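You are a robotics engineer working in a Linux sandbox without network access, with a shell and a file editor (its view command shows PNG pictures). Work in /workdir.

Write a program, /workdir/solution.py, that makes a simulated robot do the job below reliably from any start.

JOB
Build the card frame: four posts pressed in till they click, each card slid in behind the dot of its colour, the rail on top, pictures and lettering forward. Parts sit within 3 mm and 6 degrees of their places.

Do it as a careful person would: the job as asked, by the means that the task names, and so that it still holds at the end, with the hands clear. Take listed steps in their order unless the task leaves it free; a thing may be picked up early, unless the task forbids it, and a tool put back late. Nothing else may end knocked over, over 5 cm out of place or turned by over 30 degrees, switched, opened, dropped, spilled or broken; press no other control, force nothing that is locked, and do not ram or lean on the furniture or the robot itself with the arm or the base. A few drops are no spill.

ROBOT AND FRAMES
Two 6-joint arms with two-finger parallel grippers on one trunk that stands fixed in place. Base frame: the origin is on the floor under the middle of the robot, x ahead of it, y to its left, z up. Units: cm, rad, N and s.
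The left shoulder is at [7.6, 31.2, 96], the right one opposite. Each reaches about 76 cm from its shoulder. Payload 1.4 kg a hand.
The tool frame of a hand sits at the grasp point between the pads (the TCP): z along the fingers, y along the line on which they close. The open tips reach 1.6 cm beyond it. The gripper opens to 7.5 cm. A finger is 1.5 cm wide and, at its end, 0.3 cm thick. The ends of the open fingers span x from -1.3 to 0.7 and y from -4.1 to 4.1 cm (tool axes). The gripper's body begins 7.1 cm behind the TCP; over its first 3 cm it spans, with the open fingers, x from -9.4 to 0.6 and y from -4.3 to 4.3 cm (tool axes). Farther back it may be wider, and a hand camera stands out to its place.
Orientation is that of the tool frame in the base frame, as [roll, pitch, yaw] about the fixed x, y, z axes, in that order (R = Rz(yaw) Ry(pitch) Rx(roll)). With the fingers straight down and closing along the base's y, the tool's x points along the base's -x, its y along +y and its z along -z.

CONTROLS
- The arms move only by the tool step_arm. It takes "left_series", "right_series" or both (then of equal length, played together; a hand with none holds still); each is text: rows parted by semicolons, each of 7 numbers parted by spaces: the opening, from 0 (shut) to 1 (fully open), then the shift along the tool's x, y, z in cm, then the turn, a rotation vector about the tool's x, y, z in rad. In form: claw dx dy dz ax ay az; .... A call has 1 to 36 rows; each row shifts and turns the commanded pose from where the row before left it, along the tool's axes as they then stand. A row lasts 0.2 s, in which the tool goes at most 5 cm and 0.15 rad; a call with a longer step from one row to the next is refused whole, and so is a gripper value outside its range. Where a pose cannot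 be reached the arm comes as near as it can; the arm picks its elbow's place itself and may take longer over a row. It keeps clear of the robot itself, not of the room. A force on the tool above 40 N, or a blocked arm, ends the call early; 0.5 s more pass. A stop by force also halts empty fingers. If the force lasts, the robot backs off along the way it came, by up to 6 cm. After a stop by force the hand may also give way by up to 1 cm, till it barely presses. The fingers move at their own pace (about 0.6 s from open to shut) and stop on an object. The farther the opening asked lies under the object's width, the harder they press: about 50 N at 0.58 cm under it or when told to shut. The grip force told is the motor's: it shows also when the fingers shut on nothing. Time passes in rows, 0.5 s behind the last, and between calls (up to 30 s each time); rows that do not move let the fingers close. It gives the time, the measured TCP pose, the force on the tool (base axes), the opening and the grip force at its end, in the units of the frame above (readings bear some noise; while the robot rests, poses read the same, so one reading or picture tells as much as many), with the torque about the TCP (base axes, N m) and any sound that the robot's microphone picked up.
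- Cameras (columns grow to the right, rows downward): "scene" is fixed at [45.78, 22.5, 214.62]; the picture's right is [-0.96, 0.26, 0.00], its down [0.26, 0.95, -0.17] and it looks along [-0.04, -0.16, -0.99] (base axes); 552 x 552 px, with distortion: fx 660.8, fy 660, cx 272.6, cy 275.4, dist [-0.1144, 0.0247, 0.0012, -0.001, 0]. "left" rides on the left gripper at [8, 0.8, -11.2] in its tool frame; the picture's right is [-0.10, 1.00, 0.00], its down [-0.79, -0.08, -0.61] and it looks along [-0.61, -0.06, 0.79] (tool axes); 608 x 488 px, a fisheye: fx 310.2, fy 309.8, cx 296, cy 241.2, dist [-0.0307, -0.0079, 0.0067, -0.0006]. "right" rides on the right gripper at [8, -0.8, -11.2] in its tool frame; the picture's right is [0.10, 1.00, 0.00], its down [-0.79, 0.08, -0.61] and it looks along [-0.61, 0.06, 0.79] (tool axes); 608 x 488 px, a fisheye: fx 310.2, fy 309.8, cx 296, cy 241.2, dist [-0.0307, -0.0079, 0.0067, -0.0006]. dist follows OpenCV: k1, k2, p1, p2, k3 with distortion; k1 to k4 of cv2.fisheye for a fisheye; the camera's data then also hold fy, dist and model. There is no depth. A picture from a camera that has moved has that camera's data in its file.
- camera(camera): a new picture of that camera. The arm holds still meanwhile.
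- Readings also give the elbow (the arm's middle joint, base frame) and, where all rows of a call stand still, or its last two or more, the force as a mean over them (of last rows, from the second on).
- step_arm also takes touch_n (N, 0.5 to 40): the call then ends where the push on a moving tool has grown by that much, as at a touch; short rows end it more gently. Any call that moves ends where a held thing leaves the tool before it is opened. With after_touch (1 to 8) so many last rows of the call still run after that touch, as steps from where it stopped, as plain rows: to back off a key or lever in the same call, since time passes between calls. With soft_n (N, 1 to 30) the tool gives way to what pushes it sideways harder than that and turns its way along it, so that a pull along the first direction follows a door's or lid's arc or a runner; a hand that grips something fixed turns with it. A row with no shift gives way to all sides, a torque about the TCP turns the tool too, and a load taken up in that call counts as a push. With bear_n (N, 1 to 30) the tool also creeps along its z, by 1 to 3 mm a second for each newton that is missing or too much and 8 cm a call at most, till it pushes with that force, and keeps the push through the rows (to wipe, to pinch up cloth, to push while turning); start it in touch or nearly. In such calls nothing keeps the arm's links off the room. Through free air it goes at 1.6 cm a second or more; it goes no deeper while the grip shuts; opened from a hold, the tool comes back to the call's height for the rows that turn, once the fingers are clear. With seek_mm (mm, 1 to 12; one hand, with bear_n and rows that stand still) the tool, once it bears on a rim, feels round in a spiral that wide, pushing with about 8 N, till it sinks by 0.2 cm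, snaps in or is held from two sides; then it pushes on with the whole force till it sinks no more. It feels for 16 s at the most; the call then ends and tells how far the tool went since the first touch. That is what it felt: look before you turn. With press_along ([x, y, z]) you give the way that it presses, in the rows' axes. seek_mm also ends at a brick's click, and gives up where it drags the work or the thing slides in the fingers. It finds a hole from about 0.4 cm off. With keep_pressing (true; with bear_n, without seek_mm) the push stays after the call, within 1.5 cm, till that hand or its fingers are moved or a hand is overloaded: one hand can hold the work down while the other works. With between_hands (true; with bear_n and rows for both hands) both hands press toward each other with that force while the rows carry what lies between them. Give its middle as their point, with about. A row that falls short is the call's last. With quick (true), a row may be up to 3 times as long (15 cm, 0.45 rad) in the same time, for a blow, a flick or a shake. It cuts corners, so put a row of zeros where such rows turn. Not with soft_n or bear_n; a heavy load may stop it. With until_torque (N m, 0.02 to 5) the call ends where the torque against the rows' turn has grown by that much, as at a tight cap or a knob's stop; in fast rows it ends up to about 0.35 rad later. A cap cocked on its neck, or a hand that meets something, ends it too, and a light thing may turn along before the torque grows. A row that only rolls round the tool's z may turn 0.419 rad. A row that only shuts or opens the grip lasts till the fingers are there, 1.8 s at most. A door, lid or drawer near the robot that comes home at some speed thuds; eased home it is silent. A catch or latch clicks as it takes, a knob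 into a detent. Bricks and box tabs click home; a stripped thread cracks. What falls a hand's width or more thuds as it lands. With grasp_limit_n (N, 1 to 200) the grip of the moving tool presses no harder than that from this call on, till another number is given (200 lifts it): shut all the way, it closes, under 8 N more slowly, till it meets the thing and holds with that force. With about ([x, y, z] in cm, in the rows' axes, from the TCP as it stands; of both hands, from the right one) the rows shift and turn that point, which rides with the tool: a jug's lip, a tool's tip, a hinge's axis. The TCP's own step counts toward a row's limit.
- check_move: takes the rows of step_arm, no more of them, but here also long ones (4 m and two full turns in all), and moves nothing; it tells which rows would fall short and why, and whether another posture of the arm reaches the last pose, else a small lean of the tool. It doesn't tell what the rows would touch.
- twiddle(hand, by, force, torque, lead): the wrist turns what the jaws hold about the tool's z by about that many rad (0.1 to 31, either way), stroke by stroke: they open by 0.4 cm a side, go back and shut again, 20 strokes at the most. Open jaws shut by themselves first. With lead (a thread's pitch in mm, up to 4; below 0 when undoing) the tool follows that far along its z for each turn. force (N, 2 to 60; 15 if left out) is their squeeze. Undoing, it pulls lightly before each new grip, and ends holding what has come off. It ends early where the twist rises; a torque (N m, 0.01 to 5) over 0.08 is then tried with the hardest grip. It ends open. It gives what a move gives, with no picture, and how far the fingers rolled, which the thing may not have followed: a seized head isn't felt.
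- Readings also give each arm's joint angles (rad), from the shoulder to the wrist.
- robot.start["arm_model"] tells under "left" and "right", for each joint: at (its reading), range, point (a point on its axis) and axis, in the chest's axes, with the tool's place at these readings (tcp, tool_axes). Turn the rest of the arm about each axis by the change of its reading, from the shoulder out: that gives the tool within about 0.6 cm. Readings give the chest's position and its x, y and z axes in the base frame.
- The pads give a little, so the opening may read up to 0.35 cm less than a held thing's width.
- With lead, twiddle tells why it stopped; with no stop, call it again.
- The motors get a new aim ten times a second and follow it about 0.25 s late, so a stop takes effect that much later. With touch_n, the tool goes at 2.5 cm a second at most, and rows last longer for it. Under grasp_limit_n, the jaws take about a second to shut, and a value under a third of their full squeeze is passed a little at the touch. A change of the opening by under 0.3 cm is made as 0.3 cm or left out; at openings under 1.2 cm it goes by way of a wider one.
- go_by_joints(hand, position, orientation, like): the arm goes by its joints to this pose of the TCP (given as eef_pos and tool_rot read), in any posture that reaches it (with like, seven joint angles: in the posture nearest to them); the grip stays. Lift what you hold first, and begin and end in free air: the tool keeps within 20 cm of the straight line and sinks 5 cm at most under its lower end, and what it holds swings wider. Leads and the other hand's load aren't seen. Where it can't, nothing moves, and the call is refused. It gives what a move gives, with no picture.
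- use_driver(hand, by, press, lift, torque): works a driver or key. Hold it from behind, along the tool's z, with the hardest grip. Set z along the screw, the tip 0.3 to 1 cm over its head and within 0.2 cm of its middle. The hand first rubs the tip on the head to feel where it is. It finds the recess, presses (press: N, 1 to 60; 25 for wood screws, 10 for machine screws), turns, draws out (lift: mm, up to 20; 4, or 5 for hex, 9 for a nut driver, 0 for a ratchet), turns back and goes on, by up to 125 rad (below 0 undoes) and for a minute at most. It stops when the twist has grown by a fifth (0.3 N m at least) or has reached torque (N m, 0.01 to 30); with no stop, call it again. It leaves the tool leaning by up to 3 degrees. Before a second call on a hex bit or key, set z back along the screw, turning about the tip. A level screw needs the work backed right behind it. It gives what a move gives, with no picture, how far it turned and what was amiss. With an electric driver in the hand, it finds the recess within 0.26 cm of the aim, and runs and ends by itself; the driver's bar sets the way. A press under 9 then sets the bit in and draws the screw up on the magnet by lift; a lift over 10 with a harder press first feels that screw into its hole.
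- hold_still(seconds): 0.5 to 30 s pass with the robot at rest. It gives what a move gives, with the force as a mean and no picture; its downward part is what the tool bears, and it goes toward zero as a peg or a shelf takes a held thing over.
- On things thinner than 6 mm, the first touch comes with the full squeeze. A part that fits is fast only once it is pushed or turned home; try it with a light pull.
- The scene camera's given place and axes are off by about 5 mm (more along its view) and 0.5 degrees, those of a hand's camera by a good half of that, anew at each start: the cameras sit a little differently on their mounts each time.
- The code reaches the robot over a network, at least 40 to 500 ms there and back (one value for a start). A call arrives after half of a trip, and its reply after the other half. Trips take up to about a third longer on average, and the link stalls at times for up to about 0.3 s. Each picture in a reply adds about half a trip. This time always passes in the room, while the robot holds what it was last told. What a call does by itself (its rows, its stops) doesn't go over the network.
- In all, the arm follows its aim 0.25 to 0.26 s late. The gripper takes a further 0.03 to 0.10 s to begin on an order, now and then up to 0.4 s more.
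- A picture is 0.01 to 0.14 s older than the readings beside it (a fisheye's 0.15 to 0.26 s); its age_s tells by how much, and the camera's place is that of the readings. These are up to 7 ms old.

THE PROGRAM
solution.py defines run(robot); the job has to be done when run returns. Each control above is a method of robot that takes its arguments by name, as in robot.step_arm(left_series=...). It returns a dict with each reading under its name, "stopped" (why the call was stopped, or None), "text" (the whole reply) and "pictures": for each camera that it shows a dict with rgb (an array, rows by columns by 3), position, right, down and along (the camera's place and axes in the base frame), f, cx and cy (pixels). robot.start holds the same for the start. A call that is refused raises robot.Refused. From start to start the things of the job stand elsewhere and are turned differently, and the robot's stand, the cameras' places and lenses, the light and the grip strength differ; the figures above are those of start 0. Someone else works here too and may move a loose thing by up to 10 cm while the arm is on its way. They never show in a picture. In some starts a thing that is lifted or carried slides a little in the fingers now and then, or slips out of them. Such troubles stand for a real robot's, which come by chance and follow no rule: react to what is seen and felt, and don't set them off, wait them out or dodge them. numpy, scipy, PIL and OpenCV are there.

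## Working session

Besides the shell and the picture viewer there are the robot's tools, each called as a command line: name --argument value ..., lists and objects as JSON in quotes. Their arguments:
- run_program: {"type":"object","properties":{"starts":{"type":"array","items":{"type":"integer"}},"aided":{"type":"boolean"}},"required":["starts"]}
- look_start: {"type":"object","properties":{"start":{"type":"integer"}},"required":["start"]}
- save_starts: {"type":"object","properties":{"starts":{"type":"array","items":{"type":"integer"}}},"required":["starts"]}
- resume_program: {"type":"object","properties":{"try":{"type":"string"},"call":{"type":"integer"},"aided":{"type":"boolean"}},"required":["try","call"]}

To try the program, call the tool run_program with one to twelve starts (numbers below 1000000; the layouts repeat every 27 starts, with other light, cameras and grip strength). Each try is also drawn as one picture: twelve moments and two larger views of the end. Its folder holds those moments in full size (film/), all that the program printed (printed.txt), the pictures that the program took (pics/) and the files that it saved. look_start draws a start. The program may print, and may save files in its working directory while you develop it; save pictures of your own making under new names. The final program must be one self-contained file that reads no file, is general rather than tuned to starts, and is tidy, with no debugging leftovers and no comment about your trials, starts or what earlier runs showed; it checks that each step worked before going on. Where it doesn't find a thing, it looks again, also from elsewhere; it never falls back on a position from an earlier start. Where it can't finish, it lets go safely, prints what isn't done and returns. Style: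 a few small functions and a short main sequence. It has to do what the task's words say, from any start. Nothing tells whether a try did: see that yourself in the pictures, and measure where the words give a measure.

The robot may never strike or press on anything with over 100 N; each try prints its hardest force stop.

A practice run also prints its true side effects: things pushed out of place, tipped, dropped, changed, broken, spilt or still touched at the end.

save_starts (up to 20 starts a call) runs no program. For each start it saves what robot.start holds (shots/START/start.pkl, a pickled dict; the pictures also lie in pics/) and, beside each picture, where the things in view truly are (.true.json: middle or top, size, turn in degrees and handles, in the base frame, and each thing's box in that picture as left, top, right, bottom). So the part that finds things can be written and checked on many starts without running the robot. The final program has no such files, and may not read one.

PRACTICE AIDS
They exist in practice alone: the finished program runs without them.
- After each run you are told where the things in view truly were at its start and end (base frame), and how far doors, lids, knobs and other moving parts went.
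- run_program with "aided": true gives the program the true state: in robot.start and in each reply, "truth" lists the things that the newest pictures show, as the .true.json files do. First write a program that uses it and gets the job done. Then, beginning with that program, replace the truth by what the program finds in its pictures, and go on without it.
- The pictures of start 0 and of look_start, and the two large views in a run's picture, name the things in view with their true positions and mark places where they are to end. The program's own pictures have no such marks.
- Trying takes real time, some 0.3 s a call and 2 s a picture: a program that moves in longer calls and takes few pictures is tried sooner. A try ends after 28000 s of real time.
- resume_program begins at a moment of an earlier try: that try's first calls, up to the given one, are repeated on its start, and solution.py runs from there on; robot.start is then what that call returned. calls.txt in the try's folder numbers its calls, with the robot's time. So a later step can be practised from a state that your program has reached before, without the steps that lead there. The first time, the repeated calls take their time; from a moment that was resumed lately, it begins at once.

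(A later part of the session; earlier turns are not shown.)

```bash
cd /workdir && wc -l *.py && cat build.py head.txt geo.py mod.py
```

```text
   125 arm.py
   129 arm0.py
    10 build.py
    28 dd.py
    32 dl.py
    92 dv.py
    22 ex.py
    95 find.py
    48 fit0.py
   120 geo.py
   178 geo0.py
    62 hook.py
   427 job.py
    58 kin.py
    34 ld.py
    54 mod.py
    32 mod0.py
    16 mont.py
   155 plan.py
     8 plot.py
   178 see.py
    19 sm.py
  1276 solution.py
    17 t1.py
     9 t10.py
    15 t11.py
    17 t12.py
     7 t13.py
    39 t14.py
    22 t15.py
    29 t16.py
    17 t17.py
     5 t18.py
    43 t19.py
    13 t2.py
    41 t20.py
    10 t21.py
     9 t22.py
    10 t23.py
    41 t24.py
     8 t25.py
    11 t26.py
    10 t27.py
    11 t28.py
    26 t29.py
    20 t3.py
    23 t30.py
     8 t31.py
    10 t32.py
    14 t4.py
    28 t5.py
    17 t6.py
    10 t7.py
    16 t8.py
    16 t9.py
    17 tab.py
     7 up.py
  3794 total
import re,sys
dev='final' not in sys.argv
out=open('head.txt').read()
for n in ('geo','mod','see','find','kin','arm','plan','job'):
    s=open(n+'.py').read()
    s=re.sub(r'^from (geo|mod|see|find|kin|arm|plan) import \*\n','',s,flags=re.M)
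    if not dev: s=''.join(l for l in s.splitlines(True) if not l.rstrip().endswith('# DEV'))
    out+=s.strip('\n')+'\n\n\n'
if dev: out+=open('hook.py').read().replace('RESUME = None','RESUME = %r'%next(('/workdir/'+a for a in sys.argv if a.endswith('.pkl')),None))
open('solution.py','w').write(out.rstrip('\n')+'\n')
"""Build the card frame."""
import collections
import itertools

import cv2
import numpy as np
from scipy.spatial import ConvexHull
from scipy.spatial.transform import Rotation

def log(*a): print(*a, file=open('log.txt', 'a'), flush=True)  # DEV
np.set_printoptions(precision=2, suppress=True, linewidth=200)  # DEV
# ---------------------------------------------------------------- poses (cm, degrees)


def pose(at=(0, 0, 0), turn=(0, 0, 0)):
    """A 4x4 pose from a position and a rotation vector; many of them from arrays of these."""
    at, turn = np.broadcast_arrays(at, np.radians(turn))
    m = np.zeros(at.shape[:-1] + (4, 4))
    m[..., :3, :3] = Rotation.from_rotvec(turn.reshape(-1, 3).copy()).as_matrix().reshape(at.shape + (3,))
    m[..., :3, 3], m[..., 3, 3] = at, 1
    return m


def vector(m):
    """Position and rotation vector of a pose, in one array."""
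    return np.r_[m[:3, 3], Rotation.from_matrix(m[:3, :3]).as_rotvec(degrees=True)]


def moved(m, points):
    """The points as one pose, or each of many poses, places them."""
    shift = m[:3, 3] if m.ndim == 2 else m[..., None, :3, 3]
    return np.asarray(points, float) @ np.swapaxes(m[..., :3, :3], -1, -2) + shift


def unit(v):
    return v / (norm(v)[..., None] + 1e-12)


def norm(v):
    return np.linalg.norm(v, axis=-1)


def dot(a, b):
    return (a * b).sum(-1)


inverse = np.linalg.inv

# ---------------------------------------------------------------- shapes

DARK, WOOD, RED, GREEN, BLUE, BRASS, PAINT, GREY, HOLE, ANY = range(10)


class Solid:
    """A convex piece: its face planes, and points on its edges with the normals of the faces that meet there."""

    def __init__(self, corners, stuff, edged=True, rounding=0.0):
        self.corners, self.stuff, self.rounding = np.array(corners, float), stuff, rounding
        self.planes = np.unique(ConvexHull(self.corners).equations.round(5) + 0.0, axis=0)
        on = abs(self.corners @ self.planes[:, :3].T + self.planes[:, 3]) < 1e-3
        edges = []
        for i, j in itertools.combinations(range(len(self.planes)) if edged else (), 2):
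            ends = self.corners[on[:, i] & on[:, j]]
            if len(ends) == 2:
                count = int(7 * norm(ends[1] - ends[0]) ** 0.6)
                edges += [[p, self.planes[i, :3], self.planes[j, :3]] for p in np.linspace(*ends, count + 2)[1:-1]]
        self.edges = np.array(edges).reshape(-1, 3, 3)


def box(x, y, z, stuff, **options):
    return Solid(list(itertools.product(*[s if np.ndim(s) else (-s, s) for s in (x, y, z)])), stuff, **options)


class Mark:
    """A flat mark that faces up: points on its rim, each with the face's normal and the way out of the mark."""

    def __init__(self, at, size, stuff):
        self.at, self.stuff, self.rounding = np.array(at, float), stuff, 0.0
        if np.ndim(size):
            ways = [(np.array(w), np.array(w)[[1, 0, 2]]) for w in ((1, 0, 0), (-1, 0, 0), (0, 1, 0), (0, -1, 0))]
            rim = [((out + s * along) * (*size, 0), out) for out, along in ways for s in (-0.5, 0, 0.5)]
        else:
            ways = [np.array([np.cos(a), np.sin(a), 0]) for a in np.arange(20) * np.pi / 10]
            rim = [(size * out, out) for out in ways]
        self.edges = np.array([[self.at + p, (0, 0, 1), out] for p, out in rim], float)


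class Thing:
    """A rigid thing in a tree of things. `slack` tells how far its pose may be off, along and about its own axes."""

    def __init__(self, name, parent, local, slack, solids=(), marks=()):
        self.name, self.parent, self.local = name, parent, local
        self.slack, self.solids, self.marks = slack, list(solids), list(marks)
        corners = np.vstack([s.corners for s in solids] or [np.zeros(3)])
        self.low, self.high = corners.min(0), corners.max(0)

    @property
    def world(self):
        return self.local if self.parent is None else self.parent.world @ self.local

    @world.setter
    def world(self, m):
        self.local = m if self.parent is None else inverse(self.parent.world) @ m

    def line(self):
        """This thing and all that carry it."""
        return [self] + (self.parent.line() if self.parent else [])

    def attach(self, parent, slack):
        world = self.world
        self.parent, self.slack = parent, slack
        self.world = world

    def skin(self):
        """Points all over the box that holds the thing."""
        grid = np.array(list(itertools.product(*[np.linspace(a, b, int((b - a) / 1.6) + 2) for a, b in zip(self.low, self.high)])))
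        return grid[((grid == self.low) | (grid == self.high)).any(1)]

    def distance(self, points):
        """At least how far these points lie outside that box."""
        return (abs(moved(inverse(self.world), points) - (self.low + self.high) / 2) - (self.high - self.low) / 2).max(-1)
from geo import *

TABLE = 75.0
SOCKETS, BAYS = (-12.6, -4.2, 4.2, 12.6), (-8.4, 0.0, 8.4)
POST_SEATS = [(x, y, 2.2) for y in (-5, 5) for x in (-2.8, 2.8)]
CARD_SEATS = [(1.2, -6, 1.0), (-1.2, 0, 1.0), (1.2, 6, 1.0)]
DECK, POST_HEIGHT, TENON, PIN, CARD_HEIGHT = 2.2, 10.4, 1.1, 1.2, 10.2

NOWHERE = pose((0, 0, 1000))
FIXED = (0, 0, 0, 0, 0, 0)
ON_TABLE = (0.2, 0.2, 0, 0, 0, 0.7)
SEATED = (0.02, 0.02, 0.02, 0.3, 0.3, 0.5)


def make_base():
    marks = [Mark((x, -2.2, DECK + 0.03), 0.8, PAINT) for x in BAYS] + [Mark((x, 0, DECK), (0.43, 0.62), HOLE) for x in SOCKETS]
    return Thing("base", None, NOWHERE, ON_TABLE, [box(15, 3.5, (0, DECK), DARK, rounding=0.17)], marks)


def make_rail():
    marks = [Mark((x, 0, 1.7), 0.3, HOLE) for x in SOCKETS]
    return Thing("rail", None, NOWHERE, ON_TABLE, [box(15, 1.2, (0, 1.7), DARK, rounding=0.05)], marks)


def make_post(holder, seat):
    section = [(0.42, 0), (1, 0), (1, POST_HEIGHT), (0.68, POST_HEIGHT), (0.42, POST_HEIGHT - 0.8)]
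    cheeks = [Solid([(x, side * y, z) for x in (-0.85, 0.85) for y, z in section], WOOD) for side in (-1, 1)]
    pin = box(0.25, 0.25, (POST_HEIGHT, POST_HEIGHT + PIN), BRASS, edged=False)
    rest = [box(0.4, 0.42, (0, POST_HEIGHT), WOOD, edged=False), box(0.35, 0.45, (-TENON, 0), WOOD, edged=False), pin]
    return Thing("post", holder, pose(seat), SEATED, cheeks + rest)


def make_card(holder, seat):
    return Thing("card", holder, pose(seat), SEATED, [box(3.7, 0.35, (0, CARD_HEIGHT), PAINT, rounding=0.06)])


def make_holder(name, plate, seats, collar):
    """A plate (half length, half width, height) with a collar of that measure round each seat."""
    collars = [box((x - collar[0], x + collar[0]), (y - collar[1], y + collar[1]), (plate[2], collar[2]), WOOD)
               for x, y, _ in seats]
    return Thing(name, None, NOWHERE, ON_TABLE, [box(*plate[:2], (0, plate[2]), WOOD, rounding=0.1)] + collars)


def make_finger(hand, side):
    tip = [(x, y, 1.6) for x in (0.65, -0.35) for y in (0, 0.3)]
    knee = [(x, y, -1.1) for x in (0.65, -2.8) for y in (0, 0.75)]
    root = [(x, y, -6.2) for x in (0.65, -8) for y in (0.45, 3)]
    return Thing("finger", hand, np.eye(4), FIXED, [Solid(np.array(tip + knee) * (1, side, 1), GREY),
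                                                    Solid(np.array(knee + root) * (1, side, 1), GREY, edged=False)])


def make_hand():
    body = [box((-9.4, 0.7), 4.3, (-8, -6.2), GREY, edged=False), box((-9.4, 1), 5.5, (-14, -8), GREY, edged=False)]
    return Thing("hand", None, np.eye(4), (0.6, 0.6, 0.6, 2, 2, 2), body)
```

```bash
cd /workdir && cat see.py find.py
```

```text
from mod import *

# ---------------------------------------------------------------- pictures

HUES = {DARK: (-35, 13, 0.1), WOOD: (-62, 12, 0.1), RED: (-5, 14, 0.3), GREEN: (-138, 28, 0.15),
        BLUE: (120, 28, 0.15), BRASS: (-70, 14, 0.4)}    # hue, its spread, least saturation


def camera_pose(picture):
    m = pose(picture["position"])
    m[:3, :3] = Rotation.from_matrix(np.array([picture[k] for k in ("right", "down", "along")]).T).as_matrix()
    return m


class View:
    """A picture, with the thing that stands for its camera, and with its colours divided by those of `white`."""

    def __init__(self, picture, camera, white=1):
        self.data, self.camera, self.f = picture, camera, picture["f"]
        self.rgb = np.asarray(picture["rgb"])[:, :, :3].astype(np.float32) / np.float32(white)

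    def table_colour(self):
        spots = moved(inverse(self.camera.world), np.mgrid[30:56, -60:60, TABLE:TABLE + 1].reshape(3, -1).T)
        seen = self.read(spots[None, self.shows(spots)])[0] if self.shows(spots).sum() > 100 else self.rgb.reshape(-1, 3)
        seen = seen[seen.max(1) <= max(250, np.median(seen.max(1)))]
        return np.median(seen[seen[:, 2] >= np.percentile(seen[:, 2], 60)], axis=0)

    def pixels(self, points):
        x, y, z = np.moveaxis(points, -1, 0)
        k = self.data["dist"]
        if self.data["model"] == "fisheye":
            r = np.hypot(x, y) + 1e-9
            t = np.minimum(np.arctan2(r, z), 1.3)
            s = t * np.polyval([k[3], k[2], k[1], k[0], 1], t * t) / r
            u, v = x * s, y * s
        else:
            x, y = x / z, y / z
            r2 = np.minimum(x * x + y * y, 1)
            s = np.polyval([k[4], k[1], k[0], 1], r2)
            u = x * s + 2 * k[2] * x * y + k[3] * (r2 + 2 * x * x)
            v = y * s + 2 * k[3] * x * y + k[2] * (r2 + 2 * y * y)
        return np.stack([self.f * u + self.data["cx"], self.data["fy"] * v + self.data["cy"]], -1)

    def shows(self, points):
        uv = self.pixels(points)
        inside = (uv > 5).all(-1) & (uv < np.array(self.rgb.shape[1::-1]) - 6).all(-1)
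        return inside & (unit(points)[..., 2] > 0.55)

    def read(self, points):
        """The colours at a grid of points (rows x columns x 3, in the camera's frame)."""
        return cv2.remap(self.rgb, self.pixels(points).astype(np.float32), None, cv2.INTER_CUBIC,
                         borderMode=cv2.BORDER_REPLICATE)


def likeness(colours):
    """How well each colour fits each kind of stuff, from 0 to 1; the stuff is the last axis."""
    r, g, b = np.moveaxis(np.log(np.maximum(colours, 0) + 0.03), -1, 0)
    hue, saturation = np.degrees(np.arctan2(b - g, r - g)), np.hypot(b - g, r - g)
    out = [np.exp(-0.5 * (((hue - h + 180) % 360 - 180) / spread) ** 2) * np.clip(saturation / least - 0.7, 0, 1)
           for h, spread, least in HUES.values()]
    grey = np.clip(-2 * g - 0.8, 0, 1) * np.clip(2 - 5 * saturation, 0, 1)
    return np.stack(out + [np.max(out[RED:BLUE + 1], 0), grey, np.clip(-2 * g - 1.6, 0, 1), 0 * g], -1)


def cast(solids, rays):
    """Distance to, and index of, the first of these (solid, pose) that each ray from the origin meets."""
    depth, first = np.full(len(rays), np.inf), np.full(len(rays), -1)
    for i, (solid, m) in enumerate(solids):
        normals = solid.planes[:, :3] @ m[:3, :3].T
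        slope = normals @ rays.T + 1e-12
        t = (normals @ m[:3, 3] - solid.planes[:, 3])[:, None] / slope
        near = np.where(slope < 0, t, 0).max(0)
        hit = (near < np.where(slope > 0, t, np.inf).min(0)) & (near < depth)
        depth[hit], first[hit] = near[hit], i
    return depth, first


class Outline:
    """The edges of the things as a view should show them, and where it does show edges like them."""

    def __init__(self, view, things, reach, only=None):
        eye = inverse(view.camera.world)
        rows, solids = [np.zeros((0, 13))], []
        for n, thing in enumerate(things):
            m = eye @ thing.world
            solids += [(s, m) for s in thing.solids]
            for piece in thing.solids + thing.marks if only is None or only in thing.line() else ():
                p, a, b = moved(m, piece.edges[:, 0]), *np.moveaxis(piece.edges[:, 1:] @ m[:3, :3].T, 1, 0)
                ray, along, mark = unit(p), unit(np.cross(a, b)), isinstance(piece, Mark)
                keep = dot(a, ray) < -0.3 if mark else np.minimum(dot(a, ray), dot(b, ray)) < 0
                out = unit(np.cross(along, ray))
                out *= np.sign(dot(out, b if mark else a + b))[:, None]
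                keep &= abs(dot(along, ray)) < 0.97
                inset = piece.rounding * np.maximum(dot(a + b, out) - 1, 0)
                sharp = 2 * mark + (dot(a, b) < 0.5) * (not mark)
                rows.append(np.c_[p, out, piece.edges[:, 0], np.tile([n, piece.stuff], (len(p), 1)), sharp, inset][keep])
        rows = np.vstack(rows)
        rows = rows[view.shows(rows[:, :3])]
        rows = rows[cast(solids, unit(rows[:, :3]))[0] > norm(rows[:, :3]) - 0.08]
        ray, out, far, stuff = unit(rows[:, :3]), rows[:, 3:6], norm(rows[:, :3]), rows[:, 10].astype(int)
        stuffs = np.array([s.stuff for s, _ in solids] + [ANY])
        inner = stuffs[cast(solids, unit(ray - 2 / view.f * out))[1]]
        beyond, outer = cast(solids, unit(ray + 2 / view.f * out))
        outer, mark = stuffs[outer], rows[:, 11] == 2
        keep = (beyond > far - 0.7) & (mark | (inner == stuff)) & ((outer != stuff) | (rows[:, 11] == 1))
        self.point, self.out, self.local = (rows[:, :3] - out * rows[:, 12:])[keep], out[keep], rows[keep, 6:9]
        self.thing, self.stuff, self.behind = rows[keep, 9].astype(int), stuff[keep], outer[keep]
        self.things, self.view, self.counts = things, view, np.where(self.stuff == self.behind, 0.1, 1)
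        self.offset, self.weight = self.search(reach) if keep.any() else np.zeros((2, 0, 3))

    def search(self, reach):
        """For each edge point the three likeliest edges across it: their offsets (pixels) and weights."""
        s = np.arange(-reach - 2.5, reach + 2.6, 0.5)
        ray, n = unit(self.point), np.arange(len(self.point))[:, None]
        across = ray[:, None] + s[:, None] * self.out[:, None] / self.view.f
        colours = sum(self.view.read(across + k * np.cross(ray, self.out)[:, None] / self.view.f) for k in (-1, 0, 1)) / 3
        slope = norm(colours[:, 4:] - colours[:, :-4])[:, 2:-2]
        before, at, after = slope[:, :-2], slope[:, 1:-1], slope[:, 2:]
        inside, outside = colours[:, 1:-9], colours[:, 9:-1]
        contrast = np.clip(at / (norm(inside) + norm(outside) + 0.2) * 16 - 0.2, 0, 1)
        weight = contrast * ((at > before) & (at >= after))
        best = np.argsort(-weight, axis=1)[:, :min(8, reach)]
        before, at, after, weight = before[n, best], at[n, best], after[n, best], weight[n, best]
        own, other = likeness(inside[n, best]), likeness(outside[n, best])
        stuff, behind, k = self.stuff[:, None], self.behind[:, None], np.arange(best.shape[1])
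        fits = np.where(behind == ANY, 1 - 0.9 * other[n, k, stuff], 0.2 + 0.8 * np.sqrt(other[n, k, behind]))
        weight = weight * (0.03 + np.sqrt(own[n, k, stuff])) * np.where(behind == stuff, 0.4, 1) * fits
        offset = s[5:-5][best] + 0.25 * (after - before) / np.maximum(2 * at - before - after, 1e-9)
        best = np.argsort(-weight, axis=1)[:, :3]
        return offset[n, best], weight[n, best]

    def slopes(self, node):
        """How many pixels each edge point moves across its edge as the node shifts or turns."""
        m = inverse(self.view.camera.world) @ node.world
        out = self.out * (self.view.f / norm(self.point))[:, None]
        share = np.array([node in t.line() for t in self.things], float)[self.thing] - (node in self.view.camera.line())
        return share[:, None] * np.c_[out @ m[:3, :3], np.radians(np.cross(self.point - m[:3, 3], out) @ m[:3, :3])]

    def found(self):
        """For each edge point, from 0 to 1, whether the picture shows its edge right there."""
        return (np.minimum(2.5 * self.weight, 1) * np.exp(-self.offset ** 2 / 3)).max(1, initial=0)

    def agreement(self, *things):
        """Which share of these things' edges the picture bears out, silhouettes counting most, and of how many."""
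        counts = self.counts * np.isin(self.thing, [self.things.index(t) for t in things])
        share = counts * norm(self.point) ** -1.5
        return self.found() @ share / (share.sum() + 1e-9), counts.sum()


def solve(slopes, offset, weight, prior, start, blurs):
    """Move from start to the parameters (in units of their slack) that best lay the edges on the picture's."""
    x = start
    for blur in blurs:
        pull = weight * np.exp(-0.5 * ((offset - (slopes @ x)[:, None]) / blur) ** 2)
        total = pull.sum(1) + 0.15
        pull = pull / total[:, None] / (4 * blur ** 2)
        x = np.linalg.solve(slopes.T @ (slopes * pull.sum(1)[:, None]) + np.eye(len(x)),
                            slopes.T @ (pull * offset).sum(1) - prior)
    return np.log(total).sum() / 4 - 0.5 * ((x + prior) ** 2).sum(), x


def fit(views, things, free, reaches, starts=1, only=None):
    """Adjust the poses of the free things, each within its slack, till the model's edges lie on the pictures'."""
    first, slack = [t.local for t in free], np.concatenate([t.slack for t in free])
    chance = np.random.default_rng(0)
    for reach in reaches:
        lines = [Outline(view, things, reach, only) for view in views]
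        slopes = np.vstack([np.hstack([o.slopes(t) for t in free]) for o in lines]) * slack
        offset, weight = np.vstack([o.offset for o in lines]), np.vstack([o.weight for o in lines])
        prior = np.concatenate([vector(inverse(m) @ t.local) for m, t in zip(first, free)])
        prior = np.divide(prior, slack, out=0 * prior, where=slack > 0)
        finest = max(reach / 10, 0.6)
        tries = [(0 * prior, np.geomspace(blur, finest, 10)) for blur in (reach / 2, finest)]
        tries += [(chance.normal(size=len(prior)), np.geomspace(reach / 4, finest, 8)) for _ in range(starts - 1)]
        x = max((solve(slopes, offset, weight, prior, *t) for t in tries), key=lambda result: result[0])[1]
        for thing, step in zip(free, (x * slack).reshape(-1, 6)):
            thing.local = thing.local @ pose(step[:3], step[3:])
        starts = 1
from see import *

# ---------------------------------------------------------------- finding things

CELL = 0.25
GRID = np.moveaxis(np.mgrid[18:76:CELL, -72:72:CELL], 0, -1)


def family(thing, things):
    return [t for t in things if thing in t.line()]


def from_above(view, height):
    """The view's colours on a level plane over the table, as a map; black where it does not show."""
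    points = moved(inverse(view.camera.world), np.dstack([GRID, np.full(GRID.shape[:2], TABLE + height)]))
    return view.read(points) * view.shows(points)[..., None]


def blobs(view, half, height, stuff, count):
    """Where rectangles of this stuff and half size lie at that height: the likeliest poses on the table."""
    colours = from_above(view, height)
    share = (likeness(colours)[..., stuff] * np.clip(4 - 4 * colours[..., 1] / (0.7 if stuff == DARK else 1.3), 0, 1))
    span = int((norm(half) + 1) / CELL)
    cells, scores = np.moveaxis(np.mgrid[-span:span + 1, -span:span + 1], 0, -1) * CELL, []
    for yaw in range(0, 180, 4):
        outside = (abs(cells @ pose(turn=(0, 0, yaw))[:2, :2]) - half).max(-1)
        inner, ring = outside < 0, (outside > 0.25) & (outside < 1.25)
        scores.append(cv2.filter2D(np.sqrt(share), -1, inner / inner.sum() - ring / ring.sum()))
    score, yaws, found = np.max(scores, 0), 4 * np.argmax(scores, 0), []
    for _ in range(count):
        best = np.unravel_index(score.argmax(), score.shape)
        found.append(pose((*GRID[best], TABLE), (0, 0, yaws[best])))
        score[norm(GRID - GRID[best]) < 4] = -1
    return found


def agreement(view, things, *members):
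    """How well the view bears out these things, from 0 to 1; less where little of them shows."""
    share, count = Outline(view, things, 3).agreement(*members)
    return share * min(count / 50, 1)


def find(view, thing, things):
    """Search the view for a thing that stands on the table; if it is there, put its model there."""
    plate, members, slack = thing.solids[0], family(thing, things), thing.slack
    others, results = [t for t in things if t not in members], [(0.68, thing.world)]
    thing.slack = (0.5, 0.5, 0, 0, 0, 2)
    for spot in blobs(view, thing.high[:2], plate.corners[:, 2].max(), plate.stuff, 4):
        for turn in (0, 180):
            thing.world = spot @ pose(turn=(0, 0, turn))
            fit([view], things, [thing], (6, 3), starts=4, only=thing)
            if all(t.distance(moved(thing.world, (0, 0, 0.5))) > 0 for t in others):
                results.append((agreement(view, things, *members), thing.world))
    log("find", thing.name, np.array([r[0] for r in results]))  # DEV
    best = int(np.argmax([score for score, _ in results]))
    thing.slack, thing.world = slack, results[best][1]
    return best > 0


def in_grip(load, shift, turn):
    """The slack of a load that may have slid between the pads by that much."""
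    across = abs(load.local[1, :3]) > 0.7
    return np.r_[np.where(across, 0.04, shift), np.where(across, turn, 0.3)]


def hold(views, things, load):
    """How well the views bear out a load's pose, by those of its edges that would tell a slide."""
    lines = [Outline(view, things, 3, load) for view in views]
    telling = np.concatenate([np.minimum(norm(o.slopes(load) * in_grip(load, 1, 8)), 8) * o.counts for o in lines])
    return np.concatenate([o.found() for o in lines]) @ telling / (telling.sum() + 20)


def search_grip(views, things, load):
    """Try whether the load has slid in the fingers: straight down, and if that does not fit, turned as well."""
    held, down = load.local, unit(-load.parent.world[2, :3] * (1, 0, 1))
    results = [(hold(views, things, load) + 0.03, held)]
    for turn in (0, -12, 12, -26, 26):
        for drop in (0, 0.9, 1.8, 2.7, 3.6):
            load.local, load.slack = pose(drop * down, (0, turn, 0)) @ held, in_grip(load, 0.7, 6)
            fit(views, things, [load], (14, 6, 3), starts=3, only=load)
            results.append((hold(views, things, load), load.local))
        score, load.local = max(results, key=lambda result: result[0])
        if score > 0.6:
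            break
    load.slack = in_grip(load, 0.3, 3)
    log("hold %.2f %.2f %d" % (results[0][0] - 0.03, score, len(results)), *(["SLID", vector(load.local @ inverse(held))] if load.local is not held else []))  # DEV
    return load.local is not held


def colours(view, things, thing, xs, ys, zs):
    """The colours at those points of a grid on the thing which the view shows unhidden."""
    eye = inverse(view.camera.world)
    points = moved(eye @ thing.world, list(itertools.product(xs, ys, zs)))
    depth = cast([(s, eye @ t.world) for t in things for s in t.solids], unit(points))[0]
    return list(view.read(points[None])[0][view.shows(points) & (depth > norm(points) - 0.1)])
```

```bash
cd /workdir && cat kin.py arm.py plan.py
```

```text
from geo import *

# ---------------------------------------------------------------- kinematics

LINKS = [((0, 0, 0), 2), ((2, 0, 0), 1), ((0, 0, 26.4), 1), ((24.5, 0, 6), 1), ((0, 0, -7.4), 0), ((0, 0, 0), 2)]
FLANGE = pose((-4.4, 0, -16.63), (0, 180, 0))
LOWEST, HIGHEST = np.array([-100, -88, -66, -178, -88, -118]), np.array([100, 118, 85, -2, 88, 118])
STIFFNESS = np.array([140, 140, 140, 17.5, 17.5, 17.5])     # N cm per degree
FRICTION = np.array([0.22, 0.8, 0.5, 0.35, 0.3, 0.25])      # degrees by which a joint trails its order


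def forward(shoulder, q):
    """The tool's pose and the Jacobian for one or many sets of six joint angles."""
    m, points, axes = pose(shoulder), [], []
    for (offset, axis), angle in zip(LINKS, np.moveaxis(q, -1, 0)):
        m = m @ pose(offset, np.multiply.outer(angle, np.eye(3)[axis]))
        points.append(m[..., :3, 3])
        axes.append(m[..., :3, axis])
    m = m @ FLANGE
    return m, np.moveaxis(np.concatenate([np.radians(np.cross(axes, m[..., :3, 3] - points)), axes], -1), 0, -1)


def joints(shoulder, m):
    """Joint angles for one or many tool poses, and the room left to the arm's limits (about degrees)."""
    x, y, z, at = np.moveaxis(m[..., :3, :], -1, 0)
    wrist = at - 4.4 * x - 16.63 * z - shoulder
    radial = unit(wrist * (1, 1, 0))
    across = np.cross((0, 0, 1), radial)
    pitch = np.arctan2(-dot(z, radial), -z[..., 2])
    r, h = dot(wrist, radial) - 2 + 7.4 * np.sin(pitch), wrist[..., 2] + 7.4 * np.cos(pitch)
    span, upper, lower = np.hypot(r, h), 26.4, np.hypot(24.5, 6)
    q2 = np.arctan2(r, h) - np.arccos(np.clip((upper ** 2 + span ** 2 - lower ** 2) / (2 * upper * span), -1, 1))
    q3 = np.arccos(np.clip((span ** 2 - upper ** 2 - lower ** 2) / (2 * upper * lower), -1, 1)) - np.arctan2(24.5, 6)
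    q = np.degrees(np.stack([np.arctan2(wrist[..., 1], wrist[..., 0]), q2, q3, pitch - q2 - q3,
                             np.arcsin(np.clip(dot(z, across), -1, 1)),
                             np.arctan2(-dot(x, across), dot(y, across))], -1))
    room = np.minimum(np.delete(q - LOWEST, 2, -1).min(-1), (HIGHEST - q).min(-1))
    return q, np.minimum(room, 4 * (upper + lower - span))


def twist(a, b):
    """The shift and turn, in the base frame's axes, that lead from pose a to pose b."""
    return np.r_[b[:3, 3] - a[:3, 3], vector(b @ inverse(a))[3:]]


def twisted(m, t):
    out = pose(turn=t[3:]) @ m
    out[:3, 3] = m[:3, 3] + t[:3]
    return out


def raised(m, height):
    return pose(np.multiply.outer(height, (0, 0, 1))) @ m


def tool(at, yaw=0, tilt=0):
    """Fingers down, turned by yaw, then tilted; a positive tilt lowers the camera's side."""
    return pose(at, (0, 0, yaw)) @ pose(turn=(0, 180 - tilt, 0))
from kin import *
from see import *

# ---------------------------------------------------------------- arms


class Setback(Exception):
    """A step did not go as planned."""


def covariance(a, b):
    """How alike the readings' errors are in two sets of sightings (their ages, joint angles and Jacobians)."""
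    apart = ((a[1][:, None] - b[1]) ** 2).sum(-1)[:, None, :, None]
    near, recent = np.exp(-apart / 5000), np.exp(-abs(a[0][:, None] - b[0])[:, None, :, None] / 2 - apart / 500)
    in_joints = np.einsum("aik,bjk->aibj", a[2], b[2]) * (2 + 0.3 * near + 0.04 * recent)
    in_room = np.diag([0.5, 0.5, 0.1, 0.1, 0.1, 0.2])[:, None] * (1 + 0.1 * near + 0.02 * recent)
    return (in_joints + in_room).reshape(6 * len(a[0]), -1)


class Arm:
    """One arm. Its `hand` is where the tool truly is: the readings, corrected by what its camera has shown."""

    def __init__(self, robot, side):
        self.robot, self.side, self.outward = robot, side, 1 if side == "left" else -1
        self.shoulder = np.add(robot.start["chest position"], (6, 30 * self.outward, 0))
        self.hand, self.load, self.clicked, self.sightings = make_hand(), None, False, []
        self.fingers = [make_finger(self.hand, side) for side in (-1, 1)]
        self.note(robot.start)
        self.order, self.opening, self.sag = self.q.copy(), self.width, np.zeros(6)
        picture = robot.start["pictures"][side]
        self.camera = Thing("camera", self.hand, inverse(self.hand.world) @ camera_pose(picture), (0.3,) * 6)
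        self.white = View(picture, self.camera).table_colour()
        fit([View(picture, self.camera, self.white)], [self.hand] + self.fingers, [self.camera], (12, 4, 3))

    def note(self, reply):
        m = pose(reply[self.side + "_eef_pos"])
        m[:3, :3] = Rotation.from_euler("xyz", reply[self.side + "_tool_rot"]).as_matrix()
        self.q, self.width = joints(self.shoulder, m)[0], reply[self.side + "_grip_width"]
        self.clicked |= "snap" in reply["text"]
        self.force = np.array(reply[self.side + "_ft_force"])  # DEV
        extra = [l for l in reply["text"].splitlines() if not l.startswith(("time_s", "left_", "right_", "chest", "left joints", "right joints"))]  # DEV
        self.time = reply["time_s"]  # DEV
        if extra and self.sightings: log("TEXT", extra)  # DEV
        self.hand.world = twisted(m, self.error(self.q))
        for finger, side in zip(self.fingers, (-1, 1)):
            finger.local = pose((0, side * self.width / 2, 0))

    def view(self):
        return View(self.robot.camera(camera=self.side)["pictures"][self.side], self.camera, self.white)

    def error(self, q):
        """How far the tool truly lies from where it is read, regressed on the sightings."""
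        if not self.sightings:
            return np.zeros(6)
        return covariance((np.zeros(1), q[None], forward(self.shoulder, q[None])[1]), self.known) @ self.weights

    def learn(self):
        """Take the hand's present pose, as fitted to a picture, for a sighting."""
        self.sightings = [(self.q, twist(forward(self.shoulder, self.q)[0], self.hand.world))] + self.sightings[:50]
        qs, errors = map(np.array, zip(*self.sightings))
        self.known = (np.arange(len(qs)), qs, forward(self.shoulder, qs)[1])
        self.weights = np.linalg.solve(covariance(self.known, self.known) + 1e-5 * np.eye(errors.size), errors.ravel())

    def aim(self, goal):
        """The joint readings at which the tool will truly be at the goal."""
        q = joints(self.shoulder, goal)[0]
        for _ in range(3):
            q = joints(self.shoulder, twisted(goal, -self.error(q)))[0]
        return q

    def drive(self, orders, speed=4.0, **options):
        """Run through these joint orders, at most `speed` cm a row."""
        path = [self.order]
        for order in np.clip(orders, LOWEST, HIGHEST):
            steps = forward(self.shoulder, np.linspace(path[-1], order, 4))[1] @ (order - path[-1])
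            size = (norm(steps.reshape(-1, 2, 3)) / (speed, min(7, 3 * speed))).max()
            path += list(np.linspace(path[-1], order, int(size) + 2)[1:])
        poses = forward(self.shoulder, np.array(path))[0]
        steps = [vector(m) for m in inverse(poses[:-1]) @ poses[1:]]
        rows = [" ".join(f"{v:.5f}" for v in (self.opening / 7.5, *s[:3], *np.radians(s[3:]))) for s in steps]
        for i in range(0, len(rows), 36):
            reply = self.robot.step_arm(**{self.side + "_series": ";".join(rows[i:i + 36])}, **options)
            self.note(reply)
            if reply["stopped"] or "out of reach" in reply["text"]:
                self.order = self.q.copy()
                raise Setback(f"the {self.side} arm was stopped ({reply['stopped'] or 'out of reach'})")
        self.order = path[-1]

    def follow(self, qs, speed, **options):
        """Lead the joints through these readings, ordering them ahead by their sag and friction."""
        lag, orders = self.order - self.q - self.sag, []
        for a, b in zip([self.q] + qs, qs):
            lag = np.clip(lag + 4 * (b - a), -FRICTION, FRICTION)
            orders.append(b + self.sag + lag)
        self.drive(orders, speed, **options)

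    def move(self, goal, speed=2.0, **options):
        """Go to the goal in a straight line."""
        start, way = self.hand.world, twist(self.hand.world, goal)
        count = int(norm(way[:3]) / 1.5 + norm(way[3:]) / 10) + 1
        self.follow([self.aim(twisted(start, way * s)) for s in np.linspace(0, 1, count + 1)[1:]], speed, **options)

    def hover(self, goal, gain):
        """Back off and come down to the goal, so that each joint trails its order alike every time; learn the rest."""
        q = self.aim(goal)
        down = self.aim(raised(goal, -1)) - q
        lag = np.where(abs(down) > 0.1, np.sign(down), 1) * FRICTION
        order, back = q + self.sag + lag, 3.3 * lag + 0.5 * down
        self.drive([order - s * back for s in (1, 1, 0.75, 0.5, 0.25, 0.1, 0)])
        self.sag += gain * np.clip(q - self.q, -1.5, 1.5)

    def sink(self, depth):
        """Go on down from a hover."""
        self.drive([self.order + self.aim(raised(self.hand.world, -depth)) - self.q], 0.3)

    def grip(self, width):
        self.opening = width
        self.drive([self.order] * 2)

    def press(self, q, force, point):
        """Order the joints beyond q, so that `point` (in the tool's frame) pushes down with this force."""
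        m, jacobian = forward(self.shoulder, q)
        push = np.array([0, 0, -force])
        wrench = np.r_[np.degrees(push), np.cross(m[:3, :3] @ point, push)]
        self.drive([q + self.sag + jacobian.T @ wrench / STIFFNESS], 1.0)
import copy  # DEV
from arm import *
from find import *

# ---------------------------------------------------------------- planning

FINGER = np.array([(x, y, z) for xs, y, z in (((0.65, -0.35), 0.3, 1.6), ((0.65, -1.6), 0.5, 0.2),
                                              ((0.65, -1.1, -2.9), 0.75, -1.2), ((0.65, -2.5, -5.6), 1.7, -3.5),
                                              ((0.65, -3, -6, -9.4), 2.5, -5.2)) for x in xs])
BODY = np.hstack([np.mgrid[-9.4:1:6j, -4.6:4.6:6j, -7:-6].reshape(3, -1),
                  np.mgrid[-9.4:1:5j, -5.5:5.5:5j, -14:-9:2j].reshape(3, -1),
                  np.mgrid[4:9.5:4j, -2.3:2.3:4j, -12.5:-9.5:2j].reshape(3, -1)]).T


def clearance(poses, points, things):
    """For each pose, how far these points of it stay from the table and the things."""
    at = moved(poses, points)
    return np.min([at[..., 2] - TABLE] + [t.distance(at) for t in things], 0).min(-1)


def fingers(shut, opened):
    """Points on the fingers: on their inner faces when shut, and on their outer faces when opened."""
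    one = np.vstack([FINGER * (1, 0, 1) + (0, shut / 2, 0), FINGER + (0, opened / 2, 0)])
    return np.vstack([one, one * (1, -1, 1)])


def outline_of(arm):
    """Points on the hand and its load, in the tool's frame."""
    load = [moved(arm.load.local, arm.load.skin())] if arm.load else []
    return np.vstack([BODY, fingers(*sorted((arm.opening, arm.width)))] + load)


def route(arm, goal, things):
    """Joint angles that lead the hand and its load to the goal, over the things."""
    points, things = outline_of(arm), [t for t in things if t is not arm.load]
    ends, best = np.array([arm.hand.world, goal]), (np.inf, None)
    inward = unit((arm.shoulder - ends[:, :3, 3]) * (1, 1, 0))
    for up, pull in itertools.product((0, 4, 8, 12, 16, 20), (0, 5, 10, 16)):
        rise = np.maximum(ends[:, 2, 3].min() + up - ends[:, 2, 3], 0)[:, None] * (0, 0, 1)
        for early in (0.0, 0.5, 1.0) if pull and up else (1.0,):
            first, second = pose(early * rise) @ ends, pose(rise + pull * inward) @ ends
            poses = np.array([ends[0], first[0], second[0], second[1], first[1], ends[1]])
            qs, room = joints(arm.shoulder, poses)
            price = up + pull + 20 * max(4 - room[1:-1].min(), 0)
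            if price < best[0]:
                path = forward(arm.shoulder, np.vstack([np.linspace(a, b, int(abs(b - a).max() / 2.5) + 2) for a, b in zip(qs, qs[1:])]))[0]
                gaps = clearance(path, points, things)
                wanted = np.minimum(2, (gaps[[0, -1]] + 0.25 * norm(path[:, None, :3, 3] - ends[:, :3, 3])).min(1) - 0.1)
                best = min(best, (price + 60 * max((wanted - gaps).max(), 0), poses), key=lambda b: b[0])
    return [arm.aim(b) for a, b in zip(best[1], best[1][1:]) if not np.allclose(a, b)] or [arm.aim(goal)]


def vantage(arm, worker, things):
    """A pose from which this arm, keeping to its own side, sees the other's load and what lies under it."""
    load, side = moved(worker.load.world, worker.load.skin()[::3]), arm.outward
    targets = np.vstack([load, load * (1, 1, 0) + (0, 0, TABLE + 4)])
    poses = np.array([tool((*(load.mean(0)[:2] + (x, side * y)), z), -side * yaw, tilt) for x, y, z, yaw, tilt in itertools.product(
        range(-24, 1, 6), range(14, 43, 4), (90, 96, 102), (0, 20, 40, 60), (20, 40))])
    points = np.vstack([BODY, fingers(0, 7.5)])
    apart = (side * moved(poses, points)[..., 1]).min(1) - (side * moved(worker.hand.world, BODY)[:, 1]).max()
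    poses = poses[(joints(arm.shoulder, poses)[1] > 10) & (apart > 5) & (clearance(poses, points, things) > 4)]
    seen = moved(inverse(poses @ arm.camera.local), targets)
    own = [(s, inverse(arm.camera.world) @ t.world) for t in [arm.hand] + arm.fingers for s in t.solids]
    free = cast(own, unit(seen).reshape(-1, 3))[1].reshape(seen.shape[:2]) < 0
    worth = free * (unit(seen)[..., 2] > 0.7) * (abs(unit(seen)[..., 1]) < 0.6) / norm(seen)
    return poses[(worth[:, :len(load)].sum(1) * worth.sum(1)).argmax()] if len(poses) else None


class Grips:
    """How a kind of part is handled: the tool's poses in its frame with their prices, the heights over its seat
    at which it has rims to pass, and the forces that push it home."""

    def __init__(self, width, top, rims, forces, yaws, spots):
        rows = [(yaw, x, z, price, tilt) for yaw in yaws for x, z, price, tilts in spots for tilt in tilts]
        self.poses = np.array([pose(turn=(0, 0, yaw)) @ tool((-x, 0, z), 0, tilt) for yaw, x, z, _, tilt in rows])
        self.price = np.array([price + (tilt - 15) ** 2 / 40 for *_, price, tilt in rows])
        self.width, self.opening, self.above = width, width + 2.3, top + 2.3 - self.poses[:, 2, 3]
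        self.top, self.rims, self.forces = top, rims, forces


POST_GRIPS = Grips(1.7, POST_HEIGHT, [TENON], (12, 18, 24, 30, 35), (0, 90, 180, 270), [(0.2, 8, 0, range(-20, 66, 5))])
HANDLE_GRIPS = Grips(1.7, POST_HEIGHT, [0], (), (0, 90, 180, 270),
                     [(0.2, 4.5, 0, range(20, 61, 10)), (0.2, 8, 15, range(-10, 61, 10))])
CARD_GRIPS = Grips(0.7, CARD_HEIGHT, [POST_HEIGHT + PIN, POST_HEIGHT], (3, 7), (0, 180),
                   [(0.3, 8.2, 0, range(-10, 26, 5)), (0.1, 9.2, 8, range(-15, 31, 5))])
RAIL_GRIPS = Grips(2.4, 1.7, [PIN], (5, 12, 20), (0, 180), [(x, 2.0, x * x / 2, range(-15, 41, 5)) for x in range(-8, 9, 2)])
STAY = np.eye(4)[None]
Way = collections.namedtuple("Way", "price arm part goal grasp above")


def strain(arm, stands, grips, lift, things):
    """What it costs the arm to hold a part at each of its stands, and lifted over them, by each grasp."""
    poses = stands[:, None] @ grips.poses
    room = np.minimum(joints(arm.shoulder, poses)[1], joints(arm.shoulder, raised(poses, lift))[1])
    gap = np.minimum(clearance(poses[0], BODY, things), clearance(poses[0], fingers(grips.width, grips.opening), things) + 0.7)
    return 15 * np.maximum(7 - room, 0) + 0.3 * np.maximum(20 - room, 0) + 100 * np.maximum(0.9 - gap, 0)


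def prices(arms, parts, goals, grips, things, before=STAY, after=STAY):
    """What it costs to bring a part to a goal, by shift, arm, part, goal and grasp.

    `before` holds shifts that the parts may get first, `after` such shifts of the goals."""
    rest, lift = [t for t in things if t not in parts], np.maximum(grips.above, grips.rims[0] + 1)
    picks = [[strain(a, before @ p.world, grips, grips.above, [t for t in things if t is not p]) for p in parts] for a in arms]
    places = [[strain(a, after @ goal, grips, lift, rest) for goal in goals] for a in arms]
    return np.moveaxis(np.array(picks)[:, :, None] + np.array(places)[:, None] + grips.price, 3, 0)


def cheapest(arms, parts, goals, grips, things, after=STAY):
    table = prices(arms, parts, goals, grips, things, after=after)[-1]
    a, p, g, n = np.unravel_index(table.argmin(), table.shape)
    return Way(table.min(), arms[a], parts[p], g, grips.poses[n], grips.above[n])


def onward(arm, goals, grips, things):
    """The way to the best of the goals for a part that is in the hand already."""
    held = copy.copy(grips)
    held.poses = inverse(arm.load.local)[None]
    above = grips.top + 2.3 - held.poses[:, 2, 3]
    table = [strain(arm, goal[None], held, grips.rims[0] + 1, [t for t in things if t is not arm.load]) for goal in goals]
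    return Way(np.min(table), arm, arm.load, np.argmin(table), held.poses[0], above[0])


def least(table):
    """For each shift the price of its best way, levelling off where that is out of the question anyway."""
    return 300 * np.log1p(table.reshape(len(table), -1).min(1) / 300)


def steps_of(xs, ys, turns):
    """Steps on the table (x, y and a turn about the thing's middle), the first being none."""
    return np.array([(0, 0, 0)] + list(itertools.product(xs, ys, turns)), float)


def sliding(thing, steps):
    middle = thing.world[:3, 3]
    return pose(middle + steps * (1, 1, 0), steps * (0, 0, 1)) @ pose(-middle)


def footprint(thing):
    skin = thing.skin()
    return moved(thing.world, skin[skin[:, 2] == thing.low[2]]) * (1, 1, 0) + (0, 0, TABLE + 0.1)


def gaps(thing, moves, others):
    """How far the thing stays from the others after each of these moves."""
    points = moved(moves, footprint(thing))
    return np.min([t.distance(points) for t in others] + [np.full(points.shape[:2], 9)], 0).min(1)


def passable(thing, steps, others, nearest):
    """Which of the steps slide the thing past the others, no nearer the robot than told and not further back."""
    xs = moved(sliding(thing, steps), footprint(thing))[..., 0]
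    along = [gaps(thing, sliding(thing, s * steps), others) for s in (0.25, 0.5, 0.75, 1)]
    free = np.all([gap >= min(gap[0] + s, 1.5) for gap, s in zip(along, (0, 0.3, 0.6, 1))], 0)
    return free & (xs.min(1) >= nearest) & (xs.max(1) <= xs[0].max() + 0.5) | ~steps.any(1)
```

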